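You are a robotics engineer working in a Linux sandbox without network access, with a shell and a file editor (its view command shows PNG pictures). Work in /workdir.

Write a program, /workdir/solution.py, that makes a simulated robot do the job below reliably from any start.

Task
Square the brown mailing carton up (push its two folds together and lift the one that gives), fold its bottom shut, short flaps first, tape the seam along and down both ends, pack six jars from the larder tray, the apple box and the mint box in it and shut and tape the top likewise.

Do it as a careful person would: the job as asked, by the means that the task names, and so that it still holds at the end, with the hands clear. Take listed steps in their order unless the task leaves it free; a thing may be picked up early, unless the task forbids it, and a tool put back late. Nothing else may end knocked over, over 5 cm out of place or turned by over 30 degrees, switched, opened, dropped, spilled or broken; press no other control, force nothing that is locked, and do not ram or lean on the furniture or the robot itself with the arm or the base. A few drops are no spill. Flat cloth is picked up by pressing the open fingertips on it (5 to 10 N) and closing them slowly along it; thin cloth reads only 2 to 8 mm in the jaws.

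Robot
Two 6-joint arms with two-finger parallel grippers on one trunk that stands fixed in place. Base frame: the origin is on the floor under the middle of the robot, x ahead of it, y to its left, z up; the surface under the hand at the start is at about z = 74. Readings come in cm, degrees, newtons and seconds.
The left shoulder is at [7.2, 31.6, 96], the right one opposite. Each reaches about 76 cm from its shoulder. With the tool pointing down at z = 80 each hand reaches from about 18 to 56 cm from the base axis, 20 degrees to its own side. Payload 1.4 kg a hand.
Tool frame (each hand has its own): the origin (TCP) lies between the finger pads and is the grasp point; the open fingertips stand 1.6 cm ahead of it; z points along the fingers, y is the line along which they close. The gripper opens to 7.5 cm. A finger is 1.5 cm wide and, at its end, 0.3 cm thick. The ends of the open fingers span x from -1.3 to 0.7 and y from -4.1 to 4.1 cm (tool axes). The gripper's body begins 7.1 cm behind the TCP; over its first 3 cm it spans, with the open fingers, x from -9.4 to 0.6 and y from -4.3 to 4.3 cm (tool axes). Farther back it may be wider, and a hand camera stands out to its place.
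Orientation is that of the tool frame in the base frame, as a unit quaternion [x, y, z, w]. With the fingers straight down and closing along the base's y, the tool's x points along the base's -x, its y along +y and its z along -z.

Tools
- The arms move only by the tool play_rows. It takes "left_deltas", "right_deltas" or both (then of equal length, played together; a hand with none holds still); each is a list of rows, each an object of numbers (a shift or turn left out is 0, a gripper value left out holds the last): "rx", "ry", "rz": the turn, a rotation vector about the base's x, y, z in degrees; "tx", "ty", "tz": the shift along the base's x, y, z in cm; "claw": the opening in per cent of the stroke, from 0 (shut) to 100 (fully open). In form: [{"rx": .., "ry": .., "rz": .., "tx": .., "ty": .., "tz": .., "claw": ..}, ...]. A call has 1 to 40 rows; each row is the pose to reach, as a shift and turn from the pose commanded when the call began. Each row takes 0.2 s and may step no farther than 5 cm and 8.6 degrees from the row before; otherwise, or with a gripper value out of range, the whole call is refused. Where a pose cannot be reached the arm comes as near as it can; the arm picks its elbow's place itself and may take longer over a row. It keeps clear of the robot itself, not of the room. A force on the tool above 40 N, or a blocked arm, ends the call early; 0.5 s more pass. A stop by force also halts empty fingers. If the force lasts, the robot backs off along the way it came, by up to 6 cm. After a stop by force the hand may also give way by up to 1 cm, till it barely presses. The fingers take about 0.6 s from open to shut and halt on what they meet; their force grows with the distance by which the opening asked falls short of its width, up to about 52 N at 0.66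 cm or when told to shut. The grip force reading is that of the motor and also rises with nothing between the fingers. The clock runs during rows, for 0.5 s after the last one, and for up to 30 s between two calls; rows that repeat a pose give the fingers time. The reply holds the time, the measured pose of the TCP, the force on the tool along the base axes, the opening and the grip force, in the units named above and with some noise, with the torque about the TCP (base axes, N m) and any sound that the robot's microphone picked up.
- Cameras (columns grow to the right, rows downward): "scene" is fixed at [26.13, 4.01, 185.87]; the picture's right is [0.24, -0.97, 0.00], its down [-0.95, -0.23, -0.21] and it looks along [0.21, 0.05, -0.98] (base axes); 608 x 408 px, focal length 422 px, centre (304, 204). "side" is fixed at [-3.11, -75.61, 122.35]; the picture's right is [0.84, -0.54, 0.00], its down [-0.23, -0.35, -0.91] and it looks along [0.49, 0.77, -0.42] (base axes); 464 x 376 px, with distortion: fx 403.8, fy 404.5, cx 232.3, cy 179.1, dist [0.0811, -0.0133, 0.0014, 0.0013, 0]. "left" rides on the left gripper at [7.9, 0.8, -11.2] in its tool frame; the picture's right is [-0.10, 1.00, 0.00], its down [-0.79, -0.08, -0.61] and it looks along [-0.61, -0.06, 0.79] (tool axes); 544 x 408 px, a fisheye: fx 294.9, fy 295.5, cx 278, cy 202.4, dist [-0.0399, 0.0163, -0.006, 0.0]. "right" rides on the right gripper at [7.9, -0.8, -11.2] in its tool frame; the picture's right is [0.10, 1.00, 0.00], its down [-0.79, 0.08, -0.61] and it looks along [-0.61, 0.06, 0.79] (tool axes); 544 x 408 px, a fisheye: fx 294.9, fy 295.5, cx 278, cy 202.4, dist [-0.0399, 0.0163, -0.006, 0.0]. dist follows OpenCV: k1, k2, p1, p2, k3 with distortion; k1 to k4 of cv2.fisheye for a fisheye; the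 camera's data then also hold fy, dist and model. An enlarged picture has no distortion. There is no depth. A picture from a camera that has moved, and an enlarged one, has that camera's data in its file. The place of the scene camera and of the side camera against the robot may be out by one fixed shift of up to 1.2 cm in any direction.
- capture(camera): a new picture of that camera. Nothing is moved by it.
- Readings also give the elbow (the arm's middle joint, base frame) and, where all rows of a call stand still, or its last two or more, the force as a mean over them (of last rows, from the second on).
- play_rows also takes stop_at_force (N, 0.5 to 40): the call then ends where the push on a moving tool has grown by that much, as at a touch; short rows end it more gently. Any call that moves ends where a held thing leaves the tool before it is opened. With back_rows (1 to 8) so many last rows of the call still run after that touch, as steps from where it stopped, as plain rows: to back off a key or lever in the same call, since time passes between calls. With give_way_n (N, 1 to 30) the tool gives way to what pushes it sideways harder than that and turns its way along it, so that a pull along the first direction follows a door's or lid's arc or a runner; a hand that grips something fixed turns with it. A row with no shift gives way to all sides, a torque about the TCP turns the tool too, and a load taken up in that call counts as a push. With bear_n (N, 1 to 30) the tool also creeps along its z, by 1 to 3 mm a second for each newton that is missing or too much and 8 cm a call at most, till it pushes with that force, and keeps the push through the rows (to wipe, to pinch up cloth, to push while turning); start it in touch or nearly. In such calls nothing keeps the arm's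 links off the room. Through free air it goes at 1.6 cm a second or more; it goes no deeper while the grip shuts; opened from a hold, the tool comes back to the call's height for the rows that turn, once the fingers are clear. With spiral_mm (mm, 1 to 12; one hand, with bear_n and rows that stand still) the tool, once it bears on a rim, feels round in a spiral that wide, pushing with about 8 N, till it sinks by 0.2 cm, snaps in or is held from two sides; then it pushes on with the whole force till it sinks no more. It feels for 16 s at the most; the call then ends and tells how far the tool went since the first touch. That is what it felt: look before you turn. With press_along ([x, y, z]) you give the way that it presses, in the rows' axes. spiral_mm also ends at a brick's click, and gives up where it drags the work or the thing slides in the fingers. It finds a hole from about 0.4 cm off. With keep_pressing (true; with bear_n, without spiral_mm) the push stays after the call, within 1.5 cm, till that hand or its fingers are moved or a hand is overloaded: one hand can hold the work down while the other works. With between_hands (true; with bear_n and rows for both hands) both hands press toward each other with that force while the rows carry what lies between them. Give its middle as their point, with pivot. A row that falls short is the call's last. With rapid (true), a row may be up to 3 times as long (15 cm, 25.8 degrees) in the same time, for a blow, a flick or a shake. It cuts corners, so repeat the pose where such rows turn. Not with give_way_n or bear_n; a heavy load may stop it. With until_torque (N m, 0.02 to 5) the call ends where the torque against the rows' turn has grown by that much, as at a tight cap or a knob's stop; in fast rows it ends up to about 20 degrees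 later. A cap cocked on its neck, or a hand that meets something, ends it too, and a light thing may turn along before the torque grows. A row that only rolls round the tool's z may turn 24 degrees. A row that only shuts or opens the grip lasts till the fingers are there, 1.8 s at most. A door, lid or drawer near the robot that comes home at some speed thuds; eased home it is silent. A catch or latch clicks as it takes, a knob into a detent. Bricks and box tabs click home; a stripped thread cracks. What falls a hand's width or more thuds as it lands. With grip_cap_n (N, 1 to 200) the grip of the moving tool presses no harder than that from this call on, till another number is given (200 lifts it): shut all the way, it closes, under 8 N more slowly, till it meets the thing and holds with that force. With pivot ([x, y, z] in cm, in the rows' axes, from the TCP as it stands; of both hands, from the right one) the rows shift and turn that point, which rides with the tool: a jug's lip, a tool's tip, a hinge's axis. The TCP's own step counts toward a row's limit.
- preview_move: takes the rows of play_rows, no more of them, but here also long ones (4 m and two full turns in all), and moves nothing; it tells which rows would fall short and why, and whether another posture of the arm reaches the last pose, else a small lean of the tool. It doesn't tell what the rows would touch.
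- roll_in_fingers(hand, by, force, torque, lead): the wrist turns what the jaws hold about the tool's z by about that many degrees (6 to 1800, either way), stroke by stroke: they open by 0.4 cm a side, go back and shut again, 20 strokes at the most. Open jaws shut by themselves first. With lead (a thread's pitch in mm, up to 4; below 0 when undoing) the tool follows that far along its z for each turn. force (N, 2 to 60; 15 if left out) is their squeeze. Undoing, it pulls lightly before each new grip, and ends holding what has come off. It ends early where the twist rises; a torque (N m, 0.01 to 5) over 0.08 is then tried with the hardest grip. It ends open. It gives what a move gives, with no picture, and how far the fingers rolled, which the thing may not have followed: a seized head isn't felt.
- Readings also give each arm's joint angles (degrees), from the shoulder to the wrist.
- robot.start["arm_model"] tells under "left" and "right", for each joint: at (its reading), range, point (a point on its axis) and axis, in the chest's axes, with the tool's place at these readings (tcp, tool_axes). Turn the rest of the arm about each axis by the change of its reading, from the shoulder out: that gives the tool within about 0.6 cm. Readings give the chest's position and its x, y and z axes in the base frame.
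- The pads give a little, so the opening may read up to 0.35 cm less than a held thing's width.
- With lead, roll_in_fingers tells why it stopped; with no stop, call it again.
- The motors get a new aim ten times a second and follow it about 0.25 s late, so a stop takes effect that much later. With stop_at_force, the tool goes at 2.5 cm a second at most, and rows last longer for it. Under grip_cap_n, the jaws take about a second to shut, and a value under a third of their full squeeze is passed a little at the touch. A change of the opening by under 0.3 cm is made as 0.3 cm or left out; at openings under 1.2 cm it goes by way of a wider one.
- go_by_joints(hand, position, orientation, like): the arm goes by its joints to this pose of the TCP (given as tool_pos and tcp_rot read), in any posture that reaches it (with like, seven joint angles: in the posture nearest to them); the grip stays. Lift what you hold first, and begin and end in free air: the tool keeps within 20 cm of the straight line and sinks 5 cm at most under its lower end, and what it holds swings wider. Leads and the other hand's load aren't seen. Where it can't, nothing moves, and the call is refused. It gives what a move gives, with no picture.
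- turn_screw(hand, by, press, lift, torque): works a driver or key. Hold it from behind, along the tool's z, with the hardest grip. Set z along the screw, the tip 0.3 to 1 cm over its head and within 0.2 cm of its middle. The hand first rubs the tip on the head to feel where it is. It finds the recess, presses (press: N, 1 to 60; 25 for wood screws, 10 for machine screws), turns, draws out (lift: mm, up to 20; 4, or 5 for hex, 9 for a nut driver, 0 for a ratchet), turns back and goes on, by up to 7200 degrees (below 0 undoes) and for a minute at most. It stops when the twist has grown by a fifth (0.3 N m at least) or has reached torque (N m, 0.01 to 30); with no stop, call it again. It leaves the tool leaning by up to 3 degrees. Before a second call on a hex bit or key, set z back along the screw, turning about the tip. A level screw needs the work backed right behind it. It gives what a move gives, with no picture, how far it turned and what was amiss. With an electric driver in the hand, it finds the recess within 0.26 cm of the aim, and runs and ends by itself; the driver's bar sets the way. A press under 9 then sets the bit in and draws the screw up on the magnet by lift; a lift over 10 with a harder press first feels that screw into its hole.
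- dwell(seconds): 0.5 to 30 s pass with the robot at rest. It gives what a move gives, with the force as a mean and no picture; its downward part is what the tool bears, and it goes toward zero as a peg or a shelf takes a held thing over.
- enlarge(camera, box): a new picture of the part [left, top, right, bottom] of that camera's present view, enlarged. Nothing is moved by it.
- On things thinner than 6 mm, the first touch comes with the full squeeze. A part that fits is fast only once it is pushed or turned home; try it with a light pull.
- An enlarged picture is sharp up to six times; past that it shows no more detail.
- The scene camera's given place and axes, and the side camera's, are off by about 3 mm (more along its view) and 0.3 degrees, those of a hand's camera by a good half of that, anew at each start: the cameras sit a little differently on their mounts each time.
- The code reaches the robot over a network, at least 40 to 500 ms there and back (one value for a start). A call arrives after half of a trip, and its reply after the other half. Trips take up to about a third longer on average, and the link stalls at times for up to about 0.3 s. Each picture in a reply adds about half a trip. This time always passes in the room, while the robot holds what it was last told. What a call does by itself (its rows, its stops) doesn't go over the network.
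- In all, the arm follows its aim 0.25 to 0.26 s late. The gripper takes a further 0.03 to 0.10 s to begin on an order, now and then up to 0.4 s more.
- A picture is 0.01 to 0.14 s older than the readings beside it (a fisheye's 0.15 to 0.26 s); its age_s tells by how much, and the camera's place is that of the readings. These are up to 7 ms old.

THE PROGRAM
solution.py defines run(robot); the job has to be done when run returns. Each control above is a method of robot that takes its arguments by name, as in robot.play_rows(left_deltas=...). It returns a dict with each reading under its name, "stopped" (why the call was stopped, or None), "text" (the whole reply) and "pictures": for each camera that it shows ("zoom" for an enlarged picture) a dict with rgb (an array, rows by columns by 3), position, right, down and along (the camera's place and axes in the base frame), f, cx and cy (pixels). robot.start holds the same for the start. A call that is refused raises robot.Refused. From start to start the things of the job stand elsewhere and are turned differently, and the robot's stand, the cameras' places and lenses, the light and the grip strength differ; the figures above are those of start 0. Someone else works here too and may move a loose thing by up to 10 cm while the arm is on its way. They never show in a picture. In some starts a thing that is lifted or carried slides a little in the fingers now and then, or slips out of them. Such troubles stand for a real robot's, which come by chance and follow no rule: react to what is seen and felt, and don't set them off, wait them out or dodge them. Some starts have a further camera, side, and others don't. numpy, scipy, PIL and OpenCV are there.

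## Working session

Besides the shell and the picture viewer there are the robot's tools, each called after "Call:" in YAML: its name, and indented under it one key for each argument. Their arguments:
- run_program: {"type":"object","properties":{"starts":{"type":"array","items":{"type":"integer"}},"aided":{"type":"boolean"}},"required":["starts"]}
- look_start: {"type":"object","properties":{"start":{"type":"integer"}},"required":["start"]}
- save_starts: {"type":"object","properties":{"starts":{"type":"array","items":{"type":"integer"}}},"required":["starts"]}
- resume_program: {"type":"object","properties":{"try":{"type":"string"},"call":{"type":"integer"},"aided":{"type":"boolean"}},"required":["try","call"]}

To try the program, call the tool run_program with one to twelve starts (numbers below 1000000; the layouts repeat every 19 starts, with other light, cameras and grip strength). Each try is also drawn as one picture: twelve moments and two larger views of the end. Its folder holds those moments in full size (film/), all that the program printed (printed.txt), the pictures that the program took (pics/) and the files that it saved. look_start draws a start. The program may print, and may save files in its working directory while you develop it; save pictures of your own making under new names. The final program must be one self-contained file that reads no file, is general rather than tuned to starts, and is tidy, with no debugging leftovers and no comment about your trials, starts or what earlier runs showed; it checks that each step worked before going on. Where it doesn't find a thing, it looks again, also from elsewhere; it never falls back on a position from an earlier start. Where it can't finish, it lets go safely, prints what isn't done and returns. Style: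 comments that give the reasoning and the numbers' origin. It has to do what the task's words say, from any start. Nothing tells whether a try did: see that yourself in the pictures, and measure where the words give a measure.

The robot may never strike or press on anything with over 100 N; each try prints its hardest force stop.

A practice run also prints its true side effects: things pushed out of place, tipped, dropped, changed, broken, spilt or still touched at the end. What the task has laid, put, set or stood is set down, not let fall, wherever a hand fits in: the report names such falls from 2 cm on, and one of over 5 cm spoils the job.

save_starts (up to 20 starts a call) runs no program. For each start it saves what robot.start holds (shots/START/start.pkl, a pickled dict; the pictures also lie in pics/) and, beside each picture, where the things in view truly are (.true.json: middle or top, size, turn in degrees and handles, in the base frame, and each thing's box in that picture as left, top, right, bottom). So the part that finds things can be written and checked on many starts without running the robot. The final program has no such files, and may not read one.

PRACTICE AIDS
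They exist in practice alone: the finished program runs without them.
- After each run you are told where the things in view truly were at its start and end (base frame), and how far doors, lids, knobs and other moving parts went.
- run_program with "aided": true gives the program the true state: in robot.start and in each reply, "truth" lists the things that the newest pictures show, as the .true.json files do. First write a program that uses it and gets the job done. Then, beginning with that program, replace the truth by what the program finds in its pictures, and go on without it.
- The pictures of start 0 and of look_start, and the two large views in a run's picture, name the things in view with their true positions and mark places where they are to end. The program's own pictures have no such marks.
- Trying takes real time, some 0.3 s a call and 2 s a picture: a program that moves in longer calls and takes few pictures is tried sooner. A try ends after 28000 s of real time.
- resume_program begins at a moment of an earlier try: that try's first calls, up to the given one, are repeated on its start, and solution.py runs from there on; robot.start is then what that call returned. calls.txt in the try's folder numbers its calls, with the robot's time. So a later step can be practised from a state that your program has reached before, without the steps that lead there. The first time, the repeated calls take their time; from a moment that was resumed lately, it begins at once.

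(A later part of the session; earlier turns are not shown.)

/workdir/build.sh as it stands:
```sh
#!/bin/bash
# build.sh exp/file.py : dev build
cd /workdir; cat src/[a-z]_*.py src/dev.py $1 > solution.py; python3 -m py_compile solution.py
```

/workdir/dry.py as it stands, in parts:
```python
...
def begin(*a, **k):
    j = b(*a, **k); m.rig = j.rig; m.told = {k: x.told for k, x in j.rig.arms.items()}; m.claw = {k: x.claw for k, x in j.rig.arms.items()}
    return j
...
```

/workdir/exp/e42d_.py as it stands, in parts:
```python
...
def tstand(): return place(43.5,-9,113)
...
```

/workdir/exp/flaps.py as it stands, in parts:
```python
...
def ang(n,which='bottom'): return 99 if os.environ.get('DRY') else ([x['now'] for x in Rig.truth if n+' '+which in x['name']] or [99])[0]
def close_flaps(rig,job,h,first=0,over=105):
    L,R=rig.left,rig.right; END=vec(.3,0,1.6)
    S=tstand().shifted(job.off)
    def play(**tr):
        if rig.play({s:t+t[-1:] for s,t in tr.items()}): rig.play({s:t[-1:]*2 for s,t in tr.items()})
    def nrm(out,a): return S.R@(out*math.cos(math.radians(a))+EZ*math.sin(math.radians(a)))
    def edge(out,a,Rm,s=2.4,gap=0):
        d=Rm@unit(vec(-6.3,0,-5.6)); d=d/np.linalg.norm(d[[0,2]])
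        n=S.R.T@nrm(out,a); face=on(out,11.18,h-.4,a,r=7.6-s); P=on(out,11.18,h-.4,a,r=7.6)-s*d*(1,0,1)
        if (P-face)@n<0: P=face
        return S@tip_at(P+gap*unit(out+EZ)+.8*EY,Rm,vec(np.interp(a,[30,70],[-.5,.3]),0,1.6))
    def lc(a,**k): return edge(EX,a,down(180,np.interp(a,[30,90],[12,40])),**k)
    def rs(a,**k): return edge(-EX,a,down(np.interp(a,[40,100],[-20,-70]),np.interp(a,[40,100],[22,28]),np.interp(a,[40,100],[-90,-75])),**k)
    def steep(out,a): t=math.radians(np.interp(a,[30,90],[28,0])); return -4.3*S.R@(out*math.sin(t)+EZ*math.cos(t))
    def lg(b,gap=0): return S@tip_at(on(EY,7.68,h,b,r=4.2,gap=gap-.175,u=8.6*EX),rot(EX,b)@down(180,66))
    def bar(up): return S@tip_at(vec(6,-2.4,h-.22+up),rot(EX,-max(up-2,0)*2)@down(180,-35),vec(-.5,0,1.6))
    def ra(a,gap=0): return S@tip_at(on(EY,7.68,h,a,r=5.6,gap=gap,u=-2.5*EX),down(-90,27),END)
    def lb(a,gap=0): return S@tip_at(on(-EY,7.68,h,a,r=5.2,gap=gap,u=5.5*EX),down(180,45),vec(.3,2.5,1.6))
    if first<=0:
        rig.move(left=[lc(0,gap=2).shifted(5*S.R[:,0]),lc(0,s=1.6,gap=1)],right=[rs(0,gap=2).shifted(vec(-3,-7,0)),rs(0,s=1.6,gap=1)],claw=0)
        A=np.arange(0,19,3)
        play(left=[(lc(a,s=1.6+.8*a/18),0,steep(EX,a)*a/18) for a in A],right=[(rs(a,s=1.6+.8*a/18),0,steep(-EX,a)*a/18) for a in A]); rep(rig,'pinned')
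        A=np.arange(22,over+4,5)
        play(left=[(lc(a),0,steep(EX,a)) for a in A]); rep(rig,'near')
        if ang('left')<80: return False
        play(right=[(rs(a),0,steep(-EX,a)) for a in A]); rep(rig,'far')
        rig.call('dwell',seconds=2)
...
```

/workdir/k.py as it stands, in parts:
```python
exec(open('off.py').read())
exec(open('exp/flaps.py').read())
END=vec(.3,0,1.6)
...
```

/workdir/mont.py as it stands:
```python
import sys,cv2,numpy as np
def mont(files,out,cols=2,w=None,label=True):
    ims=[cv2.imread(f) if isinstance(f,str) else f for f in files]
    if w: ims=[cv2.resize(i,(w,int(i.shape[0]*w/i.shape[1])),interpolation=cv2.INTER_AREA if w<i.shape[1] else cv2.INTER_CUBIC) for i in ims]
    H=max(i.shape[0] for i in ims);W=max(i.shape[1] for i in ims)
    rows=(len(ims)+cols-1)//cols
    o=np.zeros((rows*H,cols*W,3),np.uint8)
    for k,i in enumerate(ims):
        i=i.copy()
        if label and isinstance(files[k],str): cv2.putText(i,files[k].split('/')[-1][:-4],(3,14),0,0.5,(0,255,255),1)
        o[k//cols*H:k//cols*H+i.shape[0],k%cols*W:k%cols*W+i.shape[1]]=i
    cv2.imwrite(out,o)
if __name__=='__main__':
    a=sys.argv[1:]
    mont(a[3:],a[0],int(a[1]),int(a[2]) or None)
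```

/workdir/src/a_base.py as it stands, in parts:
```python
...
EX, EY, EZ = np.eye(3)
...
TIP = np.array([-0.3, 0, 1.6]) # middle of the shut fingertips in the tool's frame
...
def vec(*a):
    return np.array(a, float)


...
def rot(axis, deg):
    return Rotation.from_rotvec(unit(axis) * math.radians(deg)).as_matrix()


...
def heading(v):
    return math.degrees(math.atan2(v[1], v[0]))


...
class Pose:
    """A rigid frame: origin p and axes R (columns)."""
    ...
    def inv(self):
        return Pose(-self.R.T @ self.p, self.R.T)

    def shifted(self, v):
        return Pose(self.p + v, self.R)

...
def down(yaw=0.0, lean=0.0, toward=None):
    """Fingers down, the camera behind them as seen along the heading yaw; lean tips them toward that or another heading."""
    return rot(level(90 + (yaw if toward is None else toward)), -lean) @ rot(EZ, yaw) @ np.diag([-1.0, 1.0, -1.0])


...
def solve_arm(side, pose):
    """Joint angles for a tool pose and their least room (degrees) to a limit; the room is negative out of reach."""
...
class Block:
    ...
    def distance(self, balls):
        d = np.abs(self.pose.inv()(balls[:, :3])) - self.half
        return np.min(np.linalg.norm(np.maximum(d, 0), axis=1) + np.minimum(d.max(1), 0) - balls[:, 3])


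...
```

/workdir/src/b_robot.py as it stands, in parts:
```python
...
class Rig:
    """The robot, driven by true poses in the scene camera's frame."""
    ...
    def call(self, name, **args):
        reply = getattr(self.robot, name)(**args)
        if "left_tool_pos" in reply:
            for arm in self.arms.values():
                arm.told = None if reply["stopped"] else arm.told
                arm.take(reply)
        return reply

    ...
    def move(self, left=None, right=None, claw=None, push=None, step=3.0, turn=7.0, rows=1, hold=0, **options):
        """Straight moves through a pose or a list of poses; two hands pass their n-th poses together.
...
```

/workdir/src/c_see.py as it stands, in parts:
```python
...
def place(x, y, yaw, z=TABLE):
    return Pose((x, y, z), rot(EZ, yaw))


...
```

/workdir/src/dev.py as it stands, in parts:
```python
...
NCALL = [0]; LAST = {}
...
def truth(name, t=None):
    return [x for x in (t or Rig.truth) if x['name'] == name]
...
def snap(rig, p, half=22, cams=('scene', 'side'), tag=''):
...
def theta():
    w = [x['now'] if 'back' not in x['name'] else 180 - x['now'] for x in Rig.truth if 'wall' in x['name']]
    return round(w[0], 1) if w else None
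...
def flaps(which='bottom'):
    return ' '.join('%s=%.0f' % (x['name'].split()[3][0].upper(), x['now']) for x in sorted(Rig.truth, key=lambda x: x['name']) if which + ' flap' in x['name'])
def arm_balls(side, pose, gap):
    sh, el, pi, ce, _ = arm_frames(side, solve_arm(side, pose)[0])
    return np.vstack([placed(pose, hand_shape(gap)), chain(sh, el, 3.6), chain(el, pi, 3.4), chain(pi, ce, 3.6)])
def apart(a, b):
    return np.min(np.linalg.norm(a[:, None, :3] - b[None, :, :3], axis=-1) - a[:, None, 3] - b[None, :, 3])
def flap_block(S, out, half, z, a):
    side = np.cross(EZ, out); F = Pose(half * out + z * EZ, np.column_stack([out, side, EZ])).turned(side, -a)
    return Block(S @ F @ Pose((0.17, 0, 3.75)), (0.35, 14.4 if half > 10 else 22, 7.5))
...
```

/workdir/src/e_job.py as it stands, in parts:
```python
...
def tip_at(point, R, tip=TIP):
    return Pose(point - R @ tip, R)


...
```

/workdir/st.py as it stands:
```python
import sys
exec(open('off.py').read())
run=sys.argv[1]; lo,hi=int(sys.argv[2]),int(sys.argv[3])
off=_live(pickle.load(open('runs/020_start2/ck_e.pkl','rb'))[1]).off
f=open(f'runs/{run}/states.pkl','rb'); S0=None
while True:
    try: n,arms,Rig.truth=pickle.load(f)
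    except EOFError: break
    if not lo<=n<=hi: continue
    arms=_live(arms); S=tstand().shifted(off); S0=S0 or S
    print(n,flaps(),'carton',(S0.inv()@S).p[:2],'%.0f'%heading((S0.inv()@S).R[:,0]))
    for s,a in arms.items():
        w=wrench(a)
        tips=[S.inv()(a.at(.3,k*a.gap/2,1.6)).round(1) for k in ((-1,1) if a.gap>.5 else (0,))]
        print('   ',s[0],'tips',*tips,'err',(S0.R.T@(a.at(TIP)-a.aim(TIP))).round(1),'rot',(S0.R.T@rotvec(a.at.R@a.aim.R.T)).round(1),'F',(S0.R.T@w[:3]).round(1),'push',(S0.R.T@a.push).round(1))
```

View /workdir/v.png

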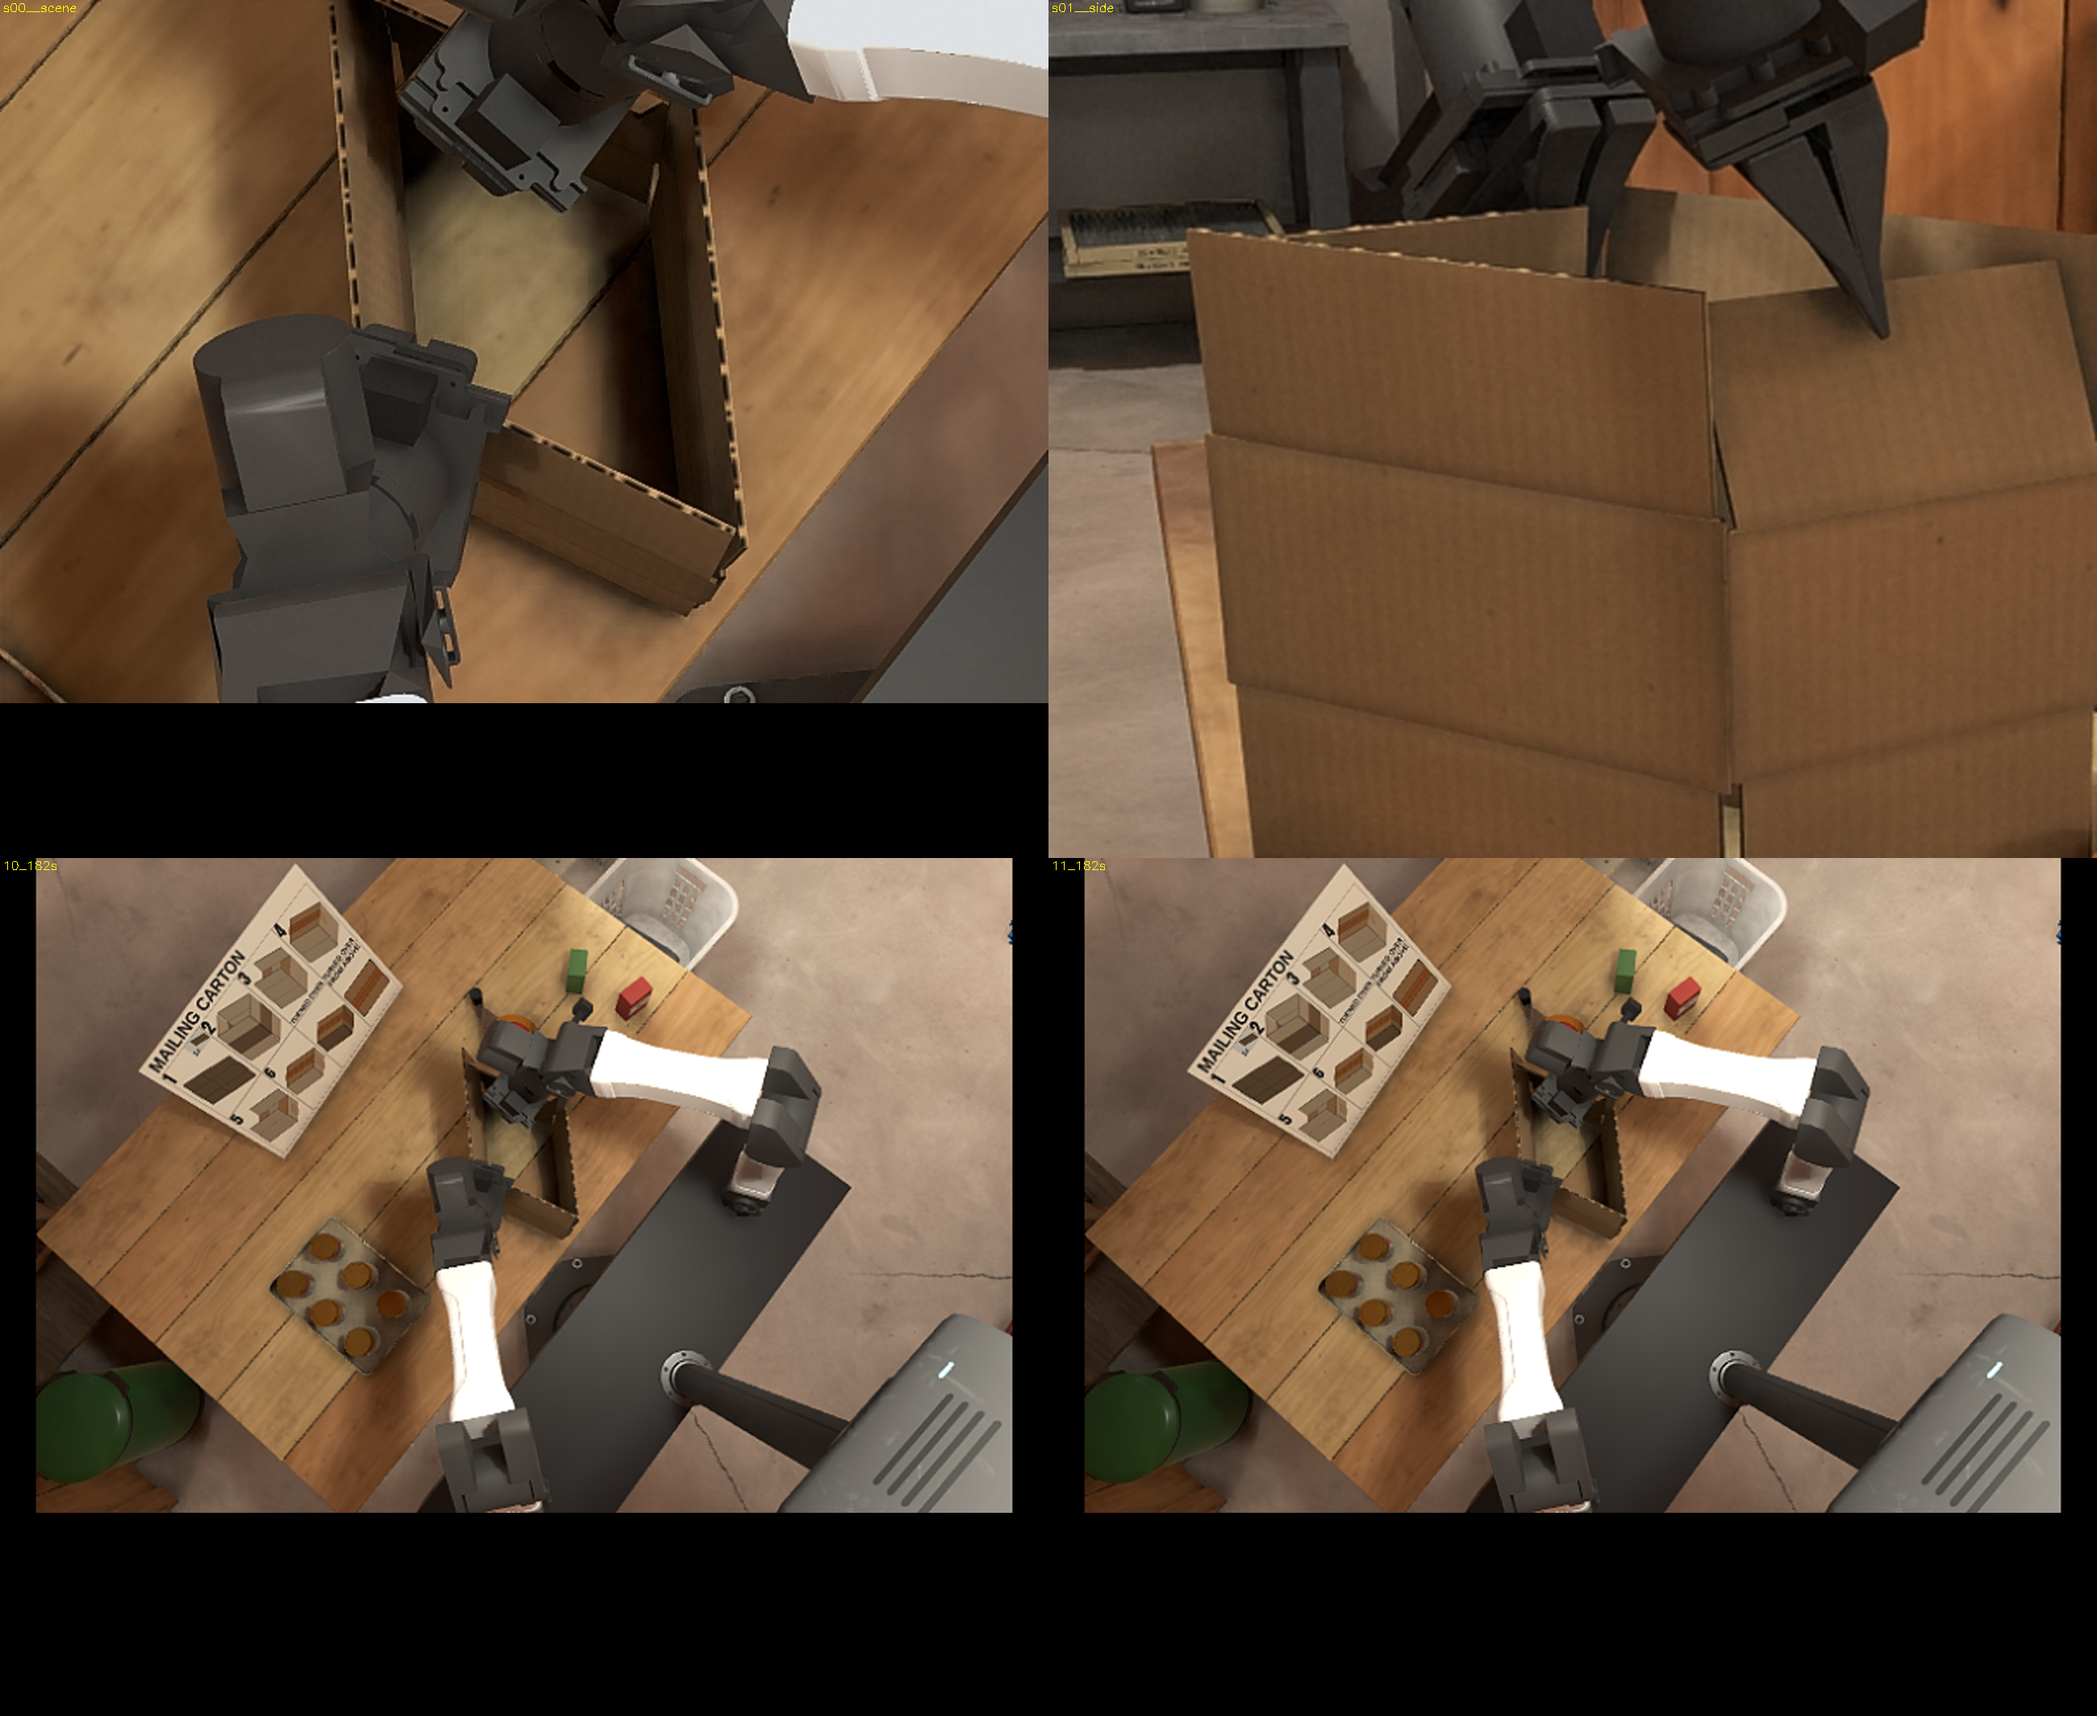

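```bash
cd /workdir && python3 - <<'E'
s=open('exp/flaps.py').read()
a=s.index("    if first<=0:")
s=s[:a]+"""    for a in range(21,70,3):
        play(left=[(lc(a),0,steep(EX,a))])
        T=S.inv()@tstand().shifted(job.off); t={x['name'].split(' ',3)[-1]:x for x in Rig.truth}
        print(a,flaps(),'th',theta(),'C',T.p[:2].round(1),'%.1f'%heading(T.R[:,0]),'L',S.inv()(L.at(TIP)).round(1),(S.R.T@L.force).round(0),'R',(S.R.T@R.force).round(0),[x.get('tilt') for x in truth('brown mailing carton')],flaps('top'))
        if a in (27,36): snap(rig,S(9,3,h+3),half=9,cams=('scene','left'))
        if abs(theta()-88)>9: break
def run(robot):
    job=begin(robot,'041_start2','e'); global tstand
    S=tstand(); job=begin(robot,'041_start2','e',at=('043_start2',88)); close_flaps(job.rig,job,17.2,S0=S)
"""
s=s.replace("over=105):","over=105,S0=None):").replace("    S=tstand().shifted(job.off)\n","    S=S0.shifted(job.off)\n",1).replace("; global tstand","")
open('exp/e44.py','w').write(s)
E
./build.sh exp/e44.py && python3 dry.py
```

```text
dry time 19
```

Call:
resume_program:
  try: "043_start2"
  call: 88
  aided: true

```text
start 2: the program ran to its end; ended at 192 s after 14 calls; force stops 0; side effects: pc carton left bottom is still touched; pc carton right bottom is still touched; picture: runs/044_start2/film.png
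truly, at the start (base frame, cm): brown mailing carton middle [42.4, 0.3, 74.2], turned -110.0 degrees; jar middle [57.4, 30.7, 77.7], turned -90.0 degrees; brown mailing carton inside top [38.4, 1.7, 81.8], turned -110.0 degrees; jar middle [57.4, 22.3, 77.7], turned -81.0 degrees; jar middle [49.5, 30.7, 77.7], turned -81.0 degrees; jar middle [49.5, 22.3, 77.7], turned -99.0 degrees; jar middle [41.6, 30.7, 77.7], turned -99.0 degrees; jar middle [41.6, 22.3, 77.7], turned -90.0 degrees; apple box middle [43.8, -51.8, 77.6], turned -102.0 degrees; mint box middle [56.1, -49.3, 77.6], turned -58.0 degrees; brown mailing carton back bottom flap middle [29.1, -10.8, 75.1], turned to 0.0 degrees (shut 90.0, open 0.0); brown mailing carton back wall middle [37.1, -13.8, 75.1], turned to 178.0 degrees (shut 90.0, open 0.0); brown mailing carton right bottom flap middle [28.2, -14.2, 74.4], turned to -0.0 degrees (shut 90.0, open 0.0); brown mailing carton right wall middle [35.9, -17.1, 74.4], turned to 2.0 degrees (shut 90.0, open 0.0); brown mailing carton back top flap middle [45.2, -16.8, 75.1], turned to 0.0 degrees (shut 90.0, open 0.0); brown mailing carton right top flap middle [43.6, -19.9, 74.4], turned to -0.0 degrees (shut 90.0, open 0.0)
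truly, at the end (base frame, cm): brown mailing carton middle [34.2, -13.0, 86.4], turned -55.0 degrees; jar middle [57.4, 30.7, 77.7], turned -90.0 degrees; brown mailing carton inside top [40.5, -8.6, 90.6], turned -55.0 degrees; jar middle [57.4, 22.3, 77.7], turned -81.0 degrees; jar middle [49.5, 30.7, 77.7], turned -81.0 degrees; jar middle [49.5, 22.3, 77.7], turned -99.0 degrees; jar middle [41.6, 30.7, 77.7], turned -99.0 degrees; jar middle [41.6, 22.3, 77.7], turned -90.0 degrees; apple box middle [43.8, -51.8, 77.6], turned -102.0 degrees; mint box middle [56.1, -49.3, 77.6], turned -58.0 degrees; brown mailing carton left bottom flap middle [35.6, -2.5, 94.2], turned to 26.5 degrees (shut 90.0, open 0.0); brown mailing carton right bottom flap middle [47.2, -18.0, 94.4], turned to 20.8 degrees (shut 90.0, open 0.0); brown mailing carton left wall middle [34.9, -0.9, 86.4], turned to 76.7 degrees (shut 90.0, open 0.0); brown mailing carton right wall middle [47.7, -19.2, 86.4], turned to 76.7 degrees (shut 90.0, open 0.0); brown mailing carton back bottom flap middle [48.6, -7.1, 95.0], turned to -2.5 degrees (shut 90.0, open 0.0); brown mailing carton front bottom flap middle [34.0, -13.2, 95.0], turned to -4.0 degrees (shut 90.0, open 0.0)
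truly, parts that move: brown mailing carton back bottom flap turns from 90 (shut) to 0 (open) degrees: 0 at the start, -2.5 to 0.1 on the way, -2.5 at the end; brown mailing carton back wall turns from 90 (shut) to 0 (open) degrees: 178 at the start, 178 to 178 on the way, 178 at the end; brown mailing carton right bottom flap turns from 90 (shut) to 0 (open) degrees: -0 at the start, -0 to 20.8 on the way, 20.8 at the end; brown mailing carton right wall turns from 90 (shut) to 0 (open) degrees: 2 at the start, 2 to 88.4 on the way, 76.7 at the end; brown mailing carton back top flap turns from 90 (shut) to 0 (open) degrees: 0 at the start, 0 to 0 on the way, 0 at the end; brown mailing carton right top flap turns from 90 (shut) to 0 (open) degrees: -0 at the start, -0 to -0 on the way, -0 at the end; brown mailing carton front bottom flap turns from 90 (shut) to 0 (open) degrees: 0.6 at the start, -4 to 0.6 on the way, -4 at the end; brown mailing carton front top flap turns from 90 (shut) to 0 (open) degrees: 1.4 at the start, 1.4 to 1.4 on the way, 1.4 at the end
21 B=0 F=1 L=18 R=19 th 88.4 C [-0.  -0.3] -0.0 L [ 9.8  0.7 22. ] [4. 1. 6.] R [-2.  0. 10.] [90] 
24 B=0 F=1 L=20 R=19 th 88.4 C [-0.  -0.3] -0.0 L [ 9.4  0.7 21.9] [ 1. -1.  6.] R [-1.  2.  9.] [90] 
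27 B=0 F=1 L=24 R=19 th 88.3 C [-0.  -0.3] -0.0 L [ 9.1  0.7 21.7] [ 3. -0.  3.] R [-1.  1.  9.] [90] 
[93] T : C [36.1, -11.7, 86.4] yaw -67 tilt 90; backB=0; frontB=1; leftB=24; leftW=88; rightB=19; rightW=88
30 B=0 F=1 L=25 R=20 th 87.7 C [ 0.  -0.2] 1.0 L [ 9.   0.8 21.3] [4. 0. 1.] R [-1.  1.  8.] [90] 
33 B=0 F=0 L=26 R=20 th 84.7 C [0.4 0.5] 4.0 L [ 9.1  0.9 20.8] [ 1. -1.  3.] R [0. 1. 9.] [90] 
36 B=-0 F=-1 L=26 R=20 th 82.4 C [0.7 0.9] 6.0 L [ 9.   0.9 20.7] [ 1. -1.  2.] R [-1.  1.  8.] [90] 
[98] T : C [35.1, -12.3, 86.4] yaw -61 tilt 90; backB=-0; frontB=-1; leftB=26; leftW=82; rightB=20; rightW=82
39 B=-0 F=-1 L=26 R=20 th 82.1 C [0.7 1. ] 7.0 L [ 9.   0.9 20.5] [ 1. -1.  2.] R [0. 0. 9.] [90] 
42 B=-1 F=-2 L=26 R=20 th 80.4 C [0.9 1.4] 8.0 L [ 9.1  1.  20.3] [ 1. -1.  1.] R [0. 2. 8.] [90] 
45 B=-2 F=-3 L=26 R=21 th 79.0 C [1.  1.6] 10.0 L [ 9.1  1.  20.1] [ 2. -1.  2.] R [-1.  1.  8.] [90] 
48 B=-2 F=-4 L=26 R=21 th 76.7 C [1.1 2.1] 12.0 L [ 9.   1.1 19.8] [ 1. -0.  3.] R [-1.  2.  8.] [90]
```

```bash
cd /workdir && python3 st.py 044_start2 89 102 | grep -v '^    r' | cut -c1-150; python3 mont.py v.png 2 700 runs/044_start2/s0*.png
```

```text
89 B=0 F=1 L=18 R=19 carton [0. 0.] -0
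    l tips [10.4  1.  21.9] err [-0.5 -0.1  0. ] rot [-0.2  1.6 -0. ] F [ 45.2  20.3 -21.3] push [-2.  -0.  -3.8]
90 B=0 F=1 L=20 R=19 carton [0. 0.] -0
    l tips [10.   1.  21.8] err [-0.4 -0.1  0.1] rot [-0.2  1.5 -0. ] F [ 40.1  17.7 -17.7] push [-2.  -0.  -3.8]
91 B=0 F=1 L=24 R=19 carton [0. 0.] -0
    l tips [ 9.7  1.  21.5] err [-0.4 -0.1 -0. ] rot [-0.2  1.5 -0. ] F [ 53.1  24.  -25.9] push [-2.  -0.  -3.8]
92 B=0 F=1 L=24 R=19 carton [0. 0.] -0
    l tips [ 9.7  1.  21.5] err [-0.4 -0.1 -0. ] rot [-0.2  1.5 -0. ] F [ 53.1  24.  -25.9] push [-2.  -0.  -3.8]
93 B=0 F=1 L=24 R=19 carton [0. 0.] -0
    l tips [ 9.7  1.  21.5] err [-0.4 -0.1 -0. ] rot [-0.2  1.5 -0. ] F [ 53.1  24.  -25.9] push [-2.  -0.  -3.8]
94 B=0 F=1 L=25 R=20 carton [0.04 0.09] 1
    l tips [ 9.6  0.8 21.2] err [-0.1 -0.  -0.2] rot [0.3 0.7 0. ] F [ 47.3  19.6 -23. ] push [-2.  -0.  -3.8]
95 B=0 F=0 L=26 R=20 carton [0.44 0.79] 4
    l tips [ 9.2 -0.2 20.7] err [ 0.4  0.1 -0.4] rot [ 0.2 -0.9  0.1] F [ 29.5  13.3 -15.1] push [-1.9 -0.  -3.8]
96 B=-0 F=-1 L=26 R=20 carton [0.73 1.21] 6
    l tips [ 8.8 -0.9 20.6] err [ 0.7  0.1 -0.4] rot [ 0.  -1.9 -0. ] F [0.9 1.1 1.2] push [-1.8 -0.  -3.9]
97 B=-0 F=-1 L=26 R=20 carton [0.64 1.25] 6
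    l tips [ 8.9 -0.9 20.6] err [ 0.7  0.1 -0.4] rot [ 0.  -1.9 -0. ] F [0.9 1.1 1.2] push [-1.8 -0.  -3.9]
98 B=-0 F=-1 L=26 R=20 carton [0.64 1.25] 6
    l tips [ 8.9 -0.9 20.6] err [ 0.7  0.1 -0.4] rot [ 0.  -1.9 -0. ] F [0.9 1.1 1.2] push [-1.8 -0.  -3.9]
99 B=-0 F=-1 L=26 R=20 carton [0.77 1.3 ] 7
    l tips [ 8.8 -1.2 20.4] err [ 1.   0.1 -0.4] rot [ 0.2 -2.6  0.2] F [-6.2 -3.9  5.5] push [-1.7 -0.  -3.9]
100 B=-1 F=-2 L=26 R=20 carton [0.93 1.67] 8
    l tips [ 8.6 -1.6 20.1] err [ 1.3  0.2 -0.5] rot [ 0.4 -3.3  0.3] F [-8.  -5.4  6.3] push [-1.6 -0.  -4. ]
101 B=-2 F=-3 L=26 R=21 carton [1.04 1.95] 10
    l tips [ 8.4 -2.1 19.9] err [ 1.5  0.2 -0.5] rot [ 0.3 -3.9  0.2] F [ 0.  -0.6  2.8] push [-1.5 -0.  -4. ]
102 B=-2 F=-4 L=26 R=21 carton [1.15 2.45] 12
    l tips [ 8.  -2.8 19.7] err [ 1.7  0.3 -0.6] rot [ 0.6 -4.2  0.2] F [-2.8 -2.4  4. ] push [-1.4  0.  -4.1]
```

View /workdir/v.png

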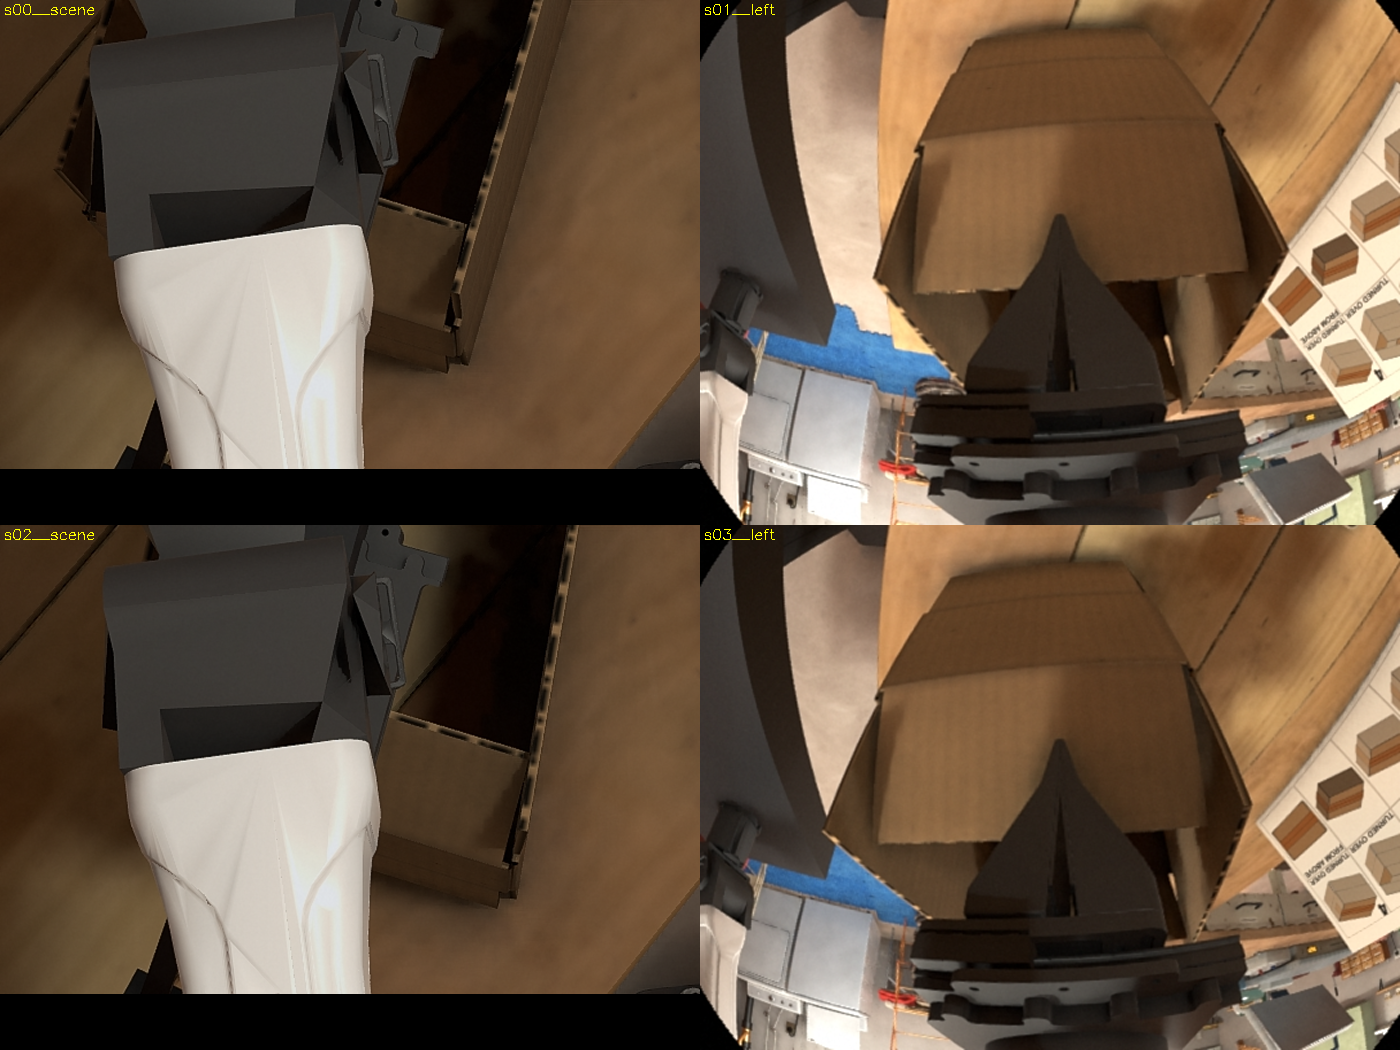

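```bash
cd /workdir
cat > exp/flaps.py <<'E'
def on(out,half,z,a,r=6.0,gap=0.0,u=0):
    a=math.radians(a); n=out*math.cos(a)+EZ*math.sin(a); d=-out*math.sin(a)+EZ*math.cos(a)
    return half*out+z*EZ+r*d+(0.175+gap)*n+u
def rep(rig,tag,which='bottom'):
    L,R=rig.left,rig.right
    print(NCALL[0],tag,flaps(which),'th',theta(),'F',L.force.round(0),R.force.round(0),'gap',L.gap,[(t['centre'],t['yaw']) for t in truth('brown mailing carton')])
def ang(n,which='bottom'): return 99 if os.environ.get('DRY') else ([x['now'] for x in Rig.truth if n+' '+which in x['name']] or [99])[0]
def fold_pose(out,h,a,u,up=0,rho=None):
    short=abs(out[0])>.5
    half,z,base,g,top,end=(11.18,h-.4,down(-90,22),3.6,52,15) if short else (7.68,h,down(180,52),4.8,48,0)
    if rho is None: rho=np.interp(a,[0,top-8,top+3,90],[top-8,top-8,top+3,end]) if short else np.interp(a,[top,90],[top,end])
    ax=np.cross(out,EZ); Rm=rot(ax,rho)@base
    P=on(out,half,z,a,r=7.6,u=u)-2.3*rot(ax,max(a,rho))@EZ
    return tip_at(P+up*EZ,Rm,vec(.5,np.sign(out@base[:,1])*g/2,1.6)),g
def bar_pose(h,up,y=2.4): return tip_at(vec(6,y,h-.22+up),rot(EX,-max(up-2,0)*2)@down(180,-35),vec(-.5,0,1.6))
E
cat > k.py <<'E'
exec(open('off.py').read())
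exec(open('exp/flaps.py').read())
h=17.2
for S in (place(43.5,-9,113),place(43.4,-3.3,132)):
  def chk(tag,side,P,g,angles,other=None):
    b=arm_balls(side,S@P,g)
    o={k:flap_block(S,out,half,z,angles[k]).distance(b) for k,(out,half,z) in dict(N=(EX,11.18,h-.4),F=(-EX,11.18,h-.4),A=(-EY,7.68,h),B=(EY,7.68,h)).items()}
    print(tag,'room %.0f'%solve_arm(side,S@P)[1],' '.join('%s %.1f'%kv for kv in o.items()),'' if other is None else 'arms %.1f'%apart(b,arm_balls('right',S@other,0)))
  for a in (0,25,45,55,70,90,105): chk('far %d'%a,'right',*fold_pose(-EX,h,a,0*EY),dict(N=0,F=a,A=0,B=0))
  for a in (0,25,45,55,70,90,105): chk('near %d'%a,'right',*fold_pose(EX,h,a,0*EY),dict(N=a,F=58,A=0,B=0))
  for a in (0,25,48,60,75,90): chk('A %d'%a,'left',*fold_pose(-EY,h,a,7*EX),dict(N=92,F=92,A=a,B=0),bar_pose(h,0))
  for a in (0,25,48,60,75,90): chk('B %d'%a,'left',*fold_pose(EY,h,a,6*EX),dict(N=92,F=92,A=90,B=a),tip_at(on(-EY,7.68,h,90,r=5.8,u=-2.5*EX),down(-90,18)))
E
python3 k.py
```

```text
far 0 room 44 N 10.3 F -0.1 A 1.9 B 3.2 
far 25 room 39 N 7.9 F -0.1 A 1.5 B 2.8 
far 45 room 38 N 5.3 F -0.2 A 1.1 B 1.7 
far 55 room 31 N 1.2 F -0.2 A 1.1 B -0.7 
far 70 room 39 N 5.0 F -0.1 A 1.1 B 1.0 
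far 90 room 42 N 8.5 F -0.2 A 1.3 B 1.7 
far 105 room 45 N 8.3 F -0.2 A 1.1 B 0.5 
near 0 room 50 N -0.1 F 8.0 A 1.9 B 3.2 
near 25 room 48 N -0.1 F 5.2 A 1.5 B 2.8 
near 45 room 45 N -0.2 F 2.5 A 1.1 B 1.7 
near 55 room 35 N -0.2 F -0.1 A 1.1 B -0.7 
near 70 room 52 N -0.1 F 1.4 A 1.1 B 1.0 
near 90 room 46 N -0.2 F 3.4 A 1.3 B 1.7 
near 105 room 49 N -0.2 F 3.1 A 1.1 B 0.5 
A 0 room 52 N 2.6 F 10.6 A -0.0 B 3.8 arms 0.9
A 25 room 48 N 1.9 F 10.4 A -0.1 B 0.6 arms -0.8
A 48 room 45 N 0.2 F 10.1 A -0.2 B -1.1 arms 0.7
A 60 room 50 N 0.2 F 10.1 A -0.2 B -0.8 arms -0.2
A 75 room 56 N 0.3 F 10.2 A -0.2 B 0.9 arms 0.1
A 90 room 63 N 0.3 F 10.2 A -0.2 B 2.9 arms 0.0
B 0 room 33 N 2.6 F 9.7 A 4.0 B -0.0 arms 3.6
B 25 room 30 N 2.0 F 9.5 A 2.6 B -0.1 arms 4.2
B 48 room 29 N 0.2 F 9.1 A 0.1 B -0.2 arms 3.6
B 60 room 38 N 0.2 F 9.2 A -0.2 B -0.2 arms 4.0
B 75 room 51 N 0.3 F 9.2 A -0.3 B -0.2 arms 3.6
B 90 room 65 N 0.4 F 9.2 A -0.2 B -0.2 arms 3.6
far 0 room 51 N 10.3 F -0.1 A 1.9 B 3.2 
far 25 room 48 N 7.9 F -0.1 A 1.5 B 2.8 
far 45 room 46 N 5.3 F -0.2 A 1.1 B 1.7 
far 55 room 36 N 1.2 F -0.2 A 1.1 B -0.7 
far 70 room 50 N 5.0 F -0.1 A 1.1 B 1.0 
far 90 room 43 N 8.5 F -0.2 A 1.3 B 1.7 
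far 105 room 46 N 8.3 F -0.2 A 1.1 B 0.5 
near 0 room 40 N -0.1 F 8.0 A 1.9 B 3.2 
near 25 room 36 N -0.1 F 5.2 A 1.5 B 2.8 
near 45 room 35 N -0.2 F 2.5 A 1.1 B 1.7 
near 55 room 31 N -0.2 F -0.1 A 1.1 B -0.7 
near 70 room 36 N -0.1 F 1.4 A 1.1 B 1.0 
near 90 room 39 N -0.2 F 3.4 A 1.3 B 1.7 
near 105 room 42 N -0.2 F 3.1 A 1.1 B 0.5 
A 0 room 42 N 2.6 F 10.6 A -0.0 B 3.8 arms 0.9
A 25 room 42 N 1.9 F 10.4 A -0.1 B 0.6 arms -0.8
A 48 room 41 N 0.2 F 10.1 A -0.2 B -1.1 arms 0.7
A 60 room 44 N 0.2 F 10.1 A -0.2 B -0.8 arms -0.2
A 75 room 46 N 0.3 F 10.2 A -0.2 B 0.9 arms 0.1
A 90 room 48 N 0.3 F 10.2 A -0.2 B 2.9 arms 0.0
B 0 room 48 N 2.6 F 9.7 A 4.0 B -0.0 arms 3.6
B 25 room 43 N 2.0 F 9.5 A 2.6 B -0.1 arms 4.2
B 48 room 40 N 0.2 F 9.1 A 0.1 B -0.2 arms 3.6
B 60 room 50 N 0.2 F 9.2 A -0.2 B -0.2 arms 4.0
B 75 room 53 N 0.3 F 9.2 A -0.3 B -0.2 arms 3.6
B 90 room 50 N 0.4 F 9.2 A -0.2 B -0.2 arms 3.6
```

```bash
cd /workdir && python3 - <<'E'
s=open('exp/flaps.py').read()
a=s.index("def fold_pose")
s=s[:a]+'''def fold_pose(out,h,a,u,g=3.6,up=0):
    short=abs(out[0])>.5
    if short: half,z,base,rho=11.18,h-.4,down(-90,16),np.interp(a,[0,15,48,60,90],[30,42,48,45,15])
    else: half,z,base,rho=7.68,h,down(180,58),min(np.interp(a,[0,15],[30,42]),math.degrees(math.asin(np.clip((5.3*math.cos(math.radians(a))-.2*(a<85))/g,0,1))))
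    ax=np.cross(out,EZ); Rm=rot(ax,rho)@base
    P=on(out,half,z,a,r=7.6,u=u)-2.3*rot(ax,max(a,rho))@EZ
    return tip_at(P+up*EZ,Rm,vec(.5,np.sign(out@base[:,1])*g/2,1.6)),g
def bar_pose(h,up,y=2.4): return tip_at(vec(5.8,y,h-.22+up),rot(EX,-max(up-2,0)*2)@down(180,-35),vec(-.5,0,1.6))
def close_flaps(rig,job,h,first=0,over=105,which='bottom'):
    L,R=rig.left,rig.right; END=vec(.3,0,1.6)
    S=tstand().shifted(job.off)
    def play(**tr):
        if rig.play({s:t+t[-1:] for s,t in tr.items()}): rig.play({s:t[-1:]*2 for s,t in tr.items()})
    def tr(tag,arm):
        T=S.inv()@tstand().shifted(job.off)
        print(NCALL[0],tag,flaps(which),'th',theta(),'C',T.p[:2].round(1),'%.0f'%heading(T.R[:,0]),'err',(S.R.T@(arm.at(TIP)-arm.aim(TIP))).round(1),'F',(S.R.T@arm.force).round(0))
    def fold(arm,out,u,stops,f,g=3.6,a0=0):
        P=fold_pose(out,h,0,u,g)[0]; arm.contact=vec(.5,np.sign(out@P.R[:,1])*g/2,1.6)
        for a1 in stops:
            play(**{arm.side:[(S@fold_pose(out,h,a,u,g)[0],g/.075,-EZ*f*np.clip(a/12+.2,0,1)) for a in np.linspace(a0,a1,2+int((a1-a0)/5))]}); tr('%s %d'%(out[:2],a1),arm); a0=a1
    def onto(arm,out,u,g=3.6,via=[]):
        P=S@fold_pose(out,h,0,u,g)[0]; o=S.R@out
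        rig.move(**{arm.side:via+[P.shifted(3.2*EZ+.9*o)]},claw=g/.075); rig.move(**{arm.side:P.shifted(.5*EZ+.3*o)},step=1.2)
    if first<=0:
        for out in (-EX,EX):
            S=tstand().shifted(job.off)
            onto(R,out,-.3*EY,via=[Pose(S(-14,8,h+11),S.R@down(-90,30))] if out[0]<0 else [Pose(S(3,0,h+9.5),S.R@down(-90,26))])
            fold(R,out,-.3*EY,(25,48,65,over+3),5)
            if ang('left' if out[0]>0 else 'right',which)<80: return False
            rig.call('dwell',seconds=2)
            P=[S@fold_pose(out,h,a,-.3*EY)[0] for a in (85,65,48)]
            rig.move(right=P+[P[-1].shifted(S.R@vec(-1.6*out[0],0,3.2))],push=0,step=1.3); tr('off',R)
    S=tstand().shifted(job.off)
    if first<=1:
        R.contact=vec(-5,0,-1.55)
        rig.move(right=[Pose(S(3,2,h+8),S.R@down(-120,25,-90)),S@bar_pose(h,5.5)],claw=0)
        rig.move(right=S@bar_pose(h,-.5),push=-5*EZ,step=.8); tr('bar',R); snap(rig,S(0,0,h),half=16)
        S=tstand().shifted(job.off)
        onto(L,-EY,7.8*EX,via=[(S@fold_pose(-EY,h,0,7.8*EX)[0]).shifted(S.R@vec(10,-1,3))])
        fold(L,-EY,7.8*EX,(25,48),6.5); snap(rig,S(0,0,h),half=16)
    if ang('back',which)<35: return False
    if first<=2:
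        rig.move(right=S@bar_pose(h,6),push=0,step=1.5); R.contact=END; tr('bar off',R)
        rig.move(right=Pose(S(-3,0,h+8),S.R@down(-90,24)))
        fold(L,-EY,7.8*EX,(62,75,90),6.5,a0=48)
    if ang('back',which)<70: return False
    def ra(gap=0): return S@tip_at(on(-EY,7.68,h,90,r=5.8,gap=gap,u=-2*EX),down(-90,18),END)
    if first<=3:
        S=tstand().shifted(job.off)
        rig.move(right=ra(1.5),step=2); rig.move(right=ra(),push=-14*EZ,step=.5); tr('pinned',R)
        rig.move(left=L.aim.shifted(S.R@vec(1,0,2.5)),push=0,step=1)
        onto(L,EY,6.5*EX,4.8,via=[L.aim.shifted(S.R@vec(9,0,4)),(S@fold_pose(EY,h,0,6.5*EX,4.8)[0]).shifted(S.R@vec(6,1,3.2))])
        fold(L,EY,6.5*EX,(45,90),6.5,4.8)
        L.contact=END; rig.move(left=L.aim,push=-20*EZ,rows=3); snap(rig,S(0,0,h),half=16)
    if ang('front',which)<70: return False
    rig.move(right=ra(4),push=0,step=1.2); tr('released',L)
    R.contact=TIP
    rig.move(right=[R.aim.shifted(vec(-2,-16,0)),Pose((44,-38,95),down(10,20))],step=4)
    return True
'''
open('exp/flaps.py','w').write(s)
E
sed -i 's/,7\*EX),dict/,7.8*EX),dict/; s/(EY,h,a,6\*EX)/(EY,h,a,6.5*EX,4.8)/; s/,0\*EY/,-.3*EY/; s/,place(43.4,-3.3,132))/,)/' k.py; python3 k.py; cat exp/flaps.py exp/e41_.py > exp/e41.py && ./build.sh exp/e41.py && python3 dry.py
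```

```text
far 0 room 27 N 13.6 F -0.1 A 2.6 B 4.4 
far 25 room 26 N 8.0 F -0.1 A 0.2 B 2.5 
far 45 room 25 N 4.6 F -0.2 A -0.2 B 1.1 
far 55 room 25 N 4.0 F -0.2 A -0.2 B 0.9 
far 70 room 28 N 5.6 F -0.1 A -0.2 B 1.1 
far 90 room 32 N 8.5 F -0.2 A -0.2 B 1.3 
far 105 room 35 N 8.3 F -0.2 A -0.2 B 0.6 
near 0 room 35 N -0.1 F 9.8 A 2.6 B 4.4 
near 25 room 42 N -0.1 F 5.2 A 0.2 B 2.5 
near 45 room 42 N -0.2 F 2.2 A -0.2 B 1.1 
near 55 room 42 N -0.2 F 1.4 A -0.2 B 0.9 
near 70 room 40 N -0.1 F 1.9 A -0.2 B 1.1 
near 90 room 36 N -0.2 F 3.5 A -0.2 B 1.3 
near 105 room 39 N -0.2 F 3.1 A -0.2 B 0.6 
A 0 room 56 N 3.9 F 12.0 A -0.0 B 7.5 arms 1.5
A 25 room 46 N 2.9 F 11.6 A -0.1 B 2.8 arms 1.0
A 48 room 42 N 1.3 F 11.2 A -0.2 B 0.0 arms 1.4
A 60 room 40 N 0.4 F 11.1 A -0.2 B -0.9 arms 1.9
A 75 room 48 N 0.5 F 11.1 A -0.2 B 1.8 arms 1.4
A 90 room 55 N 0.3 F 11.1 A -0.2 B 4.1 arms 1.2
B 0 room 46 N 3.3 F 10.5 A 5.2 B -0.0 arms 5.3
B 25 room 35 N 2.1 F 10.1 A 2.7 B -0.1 arms 5.4
B 48 room 33 N 0.6 F 9.8 A 0.2 B -0.2 arms 5.3
B 60 room 40 N 0.5 F 9.8 A -0.1 B -0.2 arms 5.3
B 75 room 51 N 0.5 F 9.8 A -0.0 B -0.2 arms 5.2
B 90 room 57 N 0.3 F 9.8 A -0.2 B -0.2 arms 5.2

dry time 109
```

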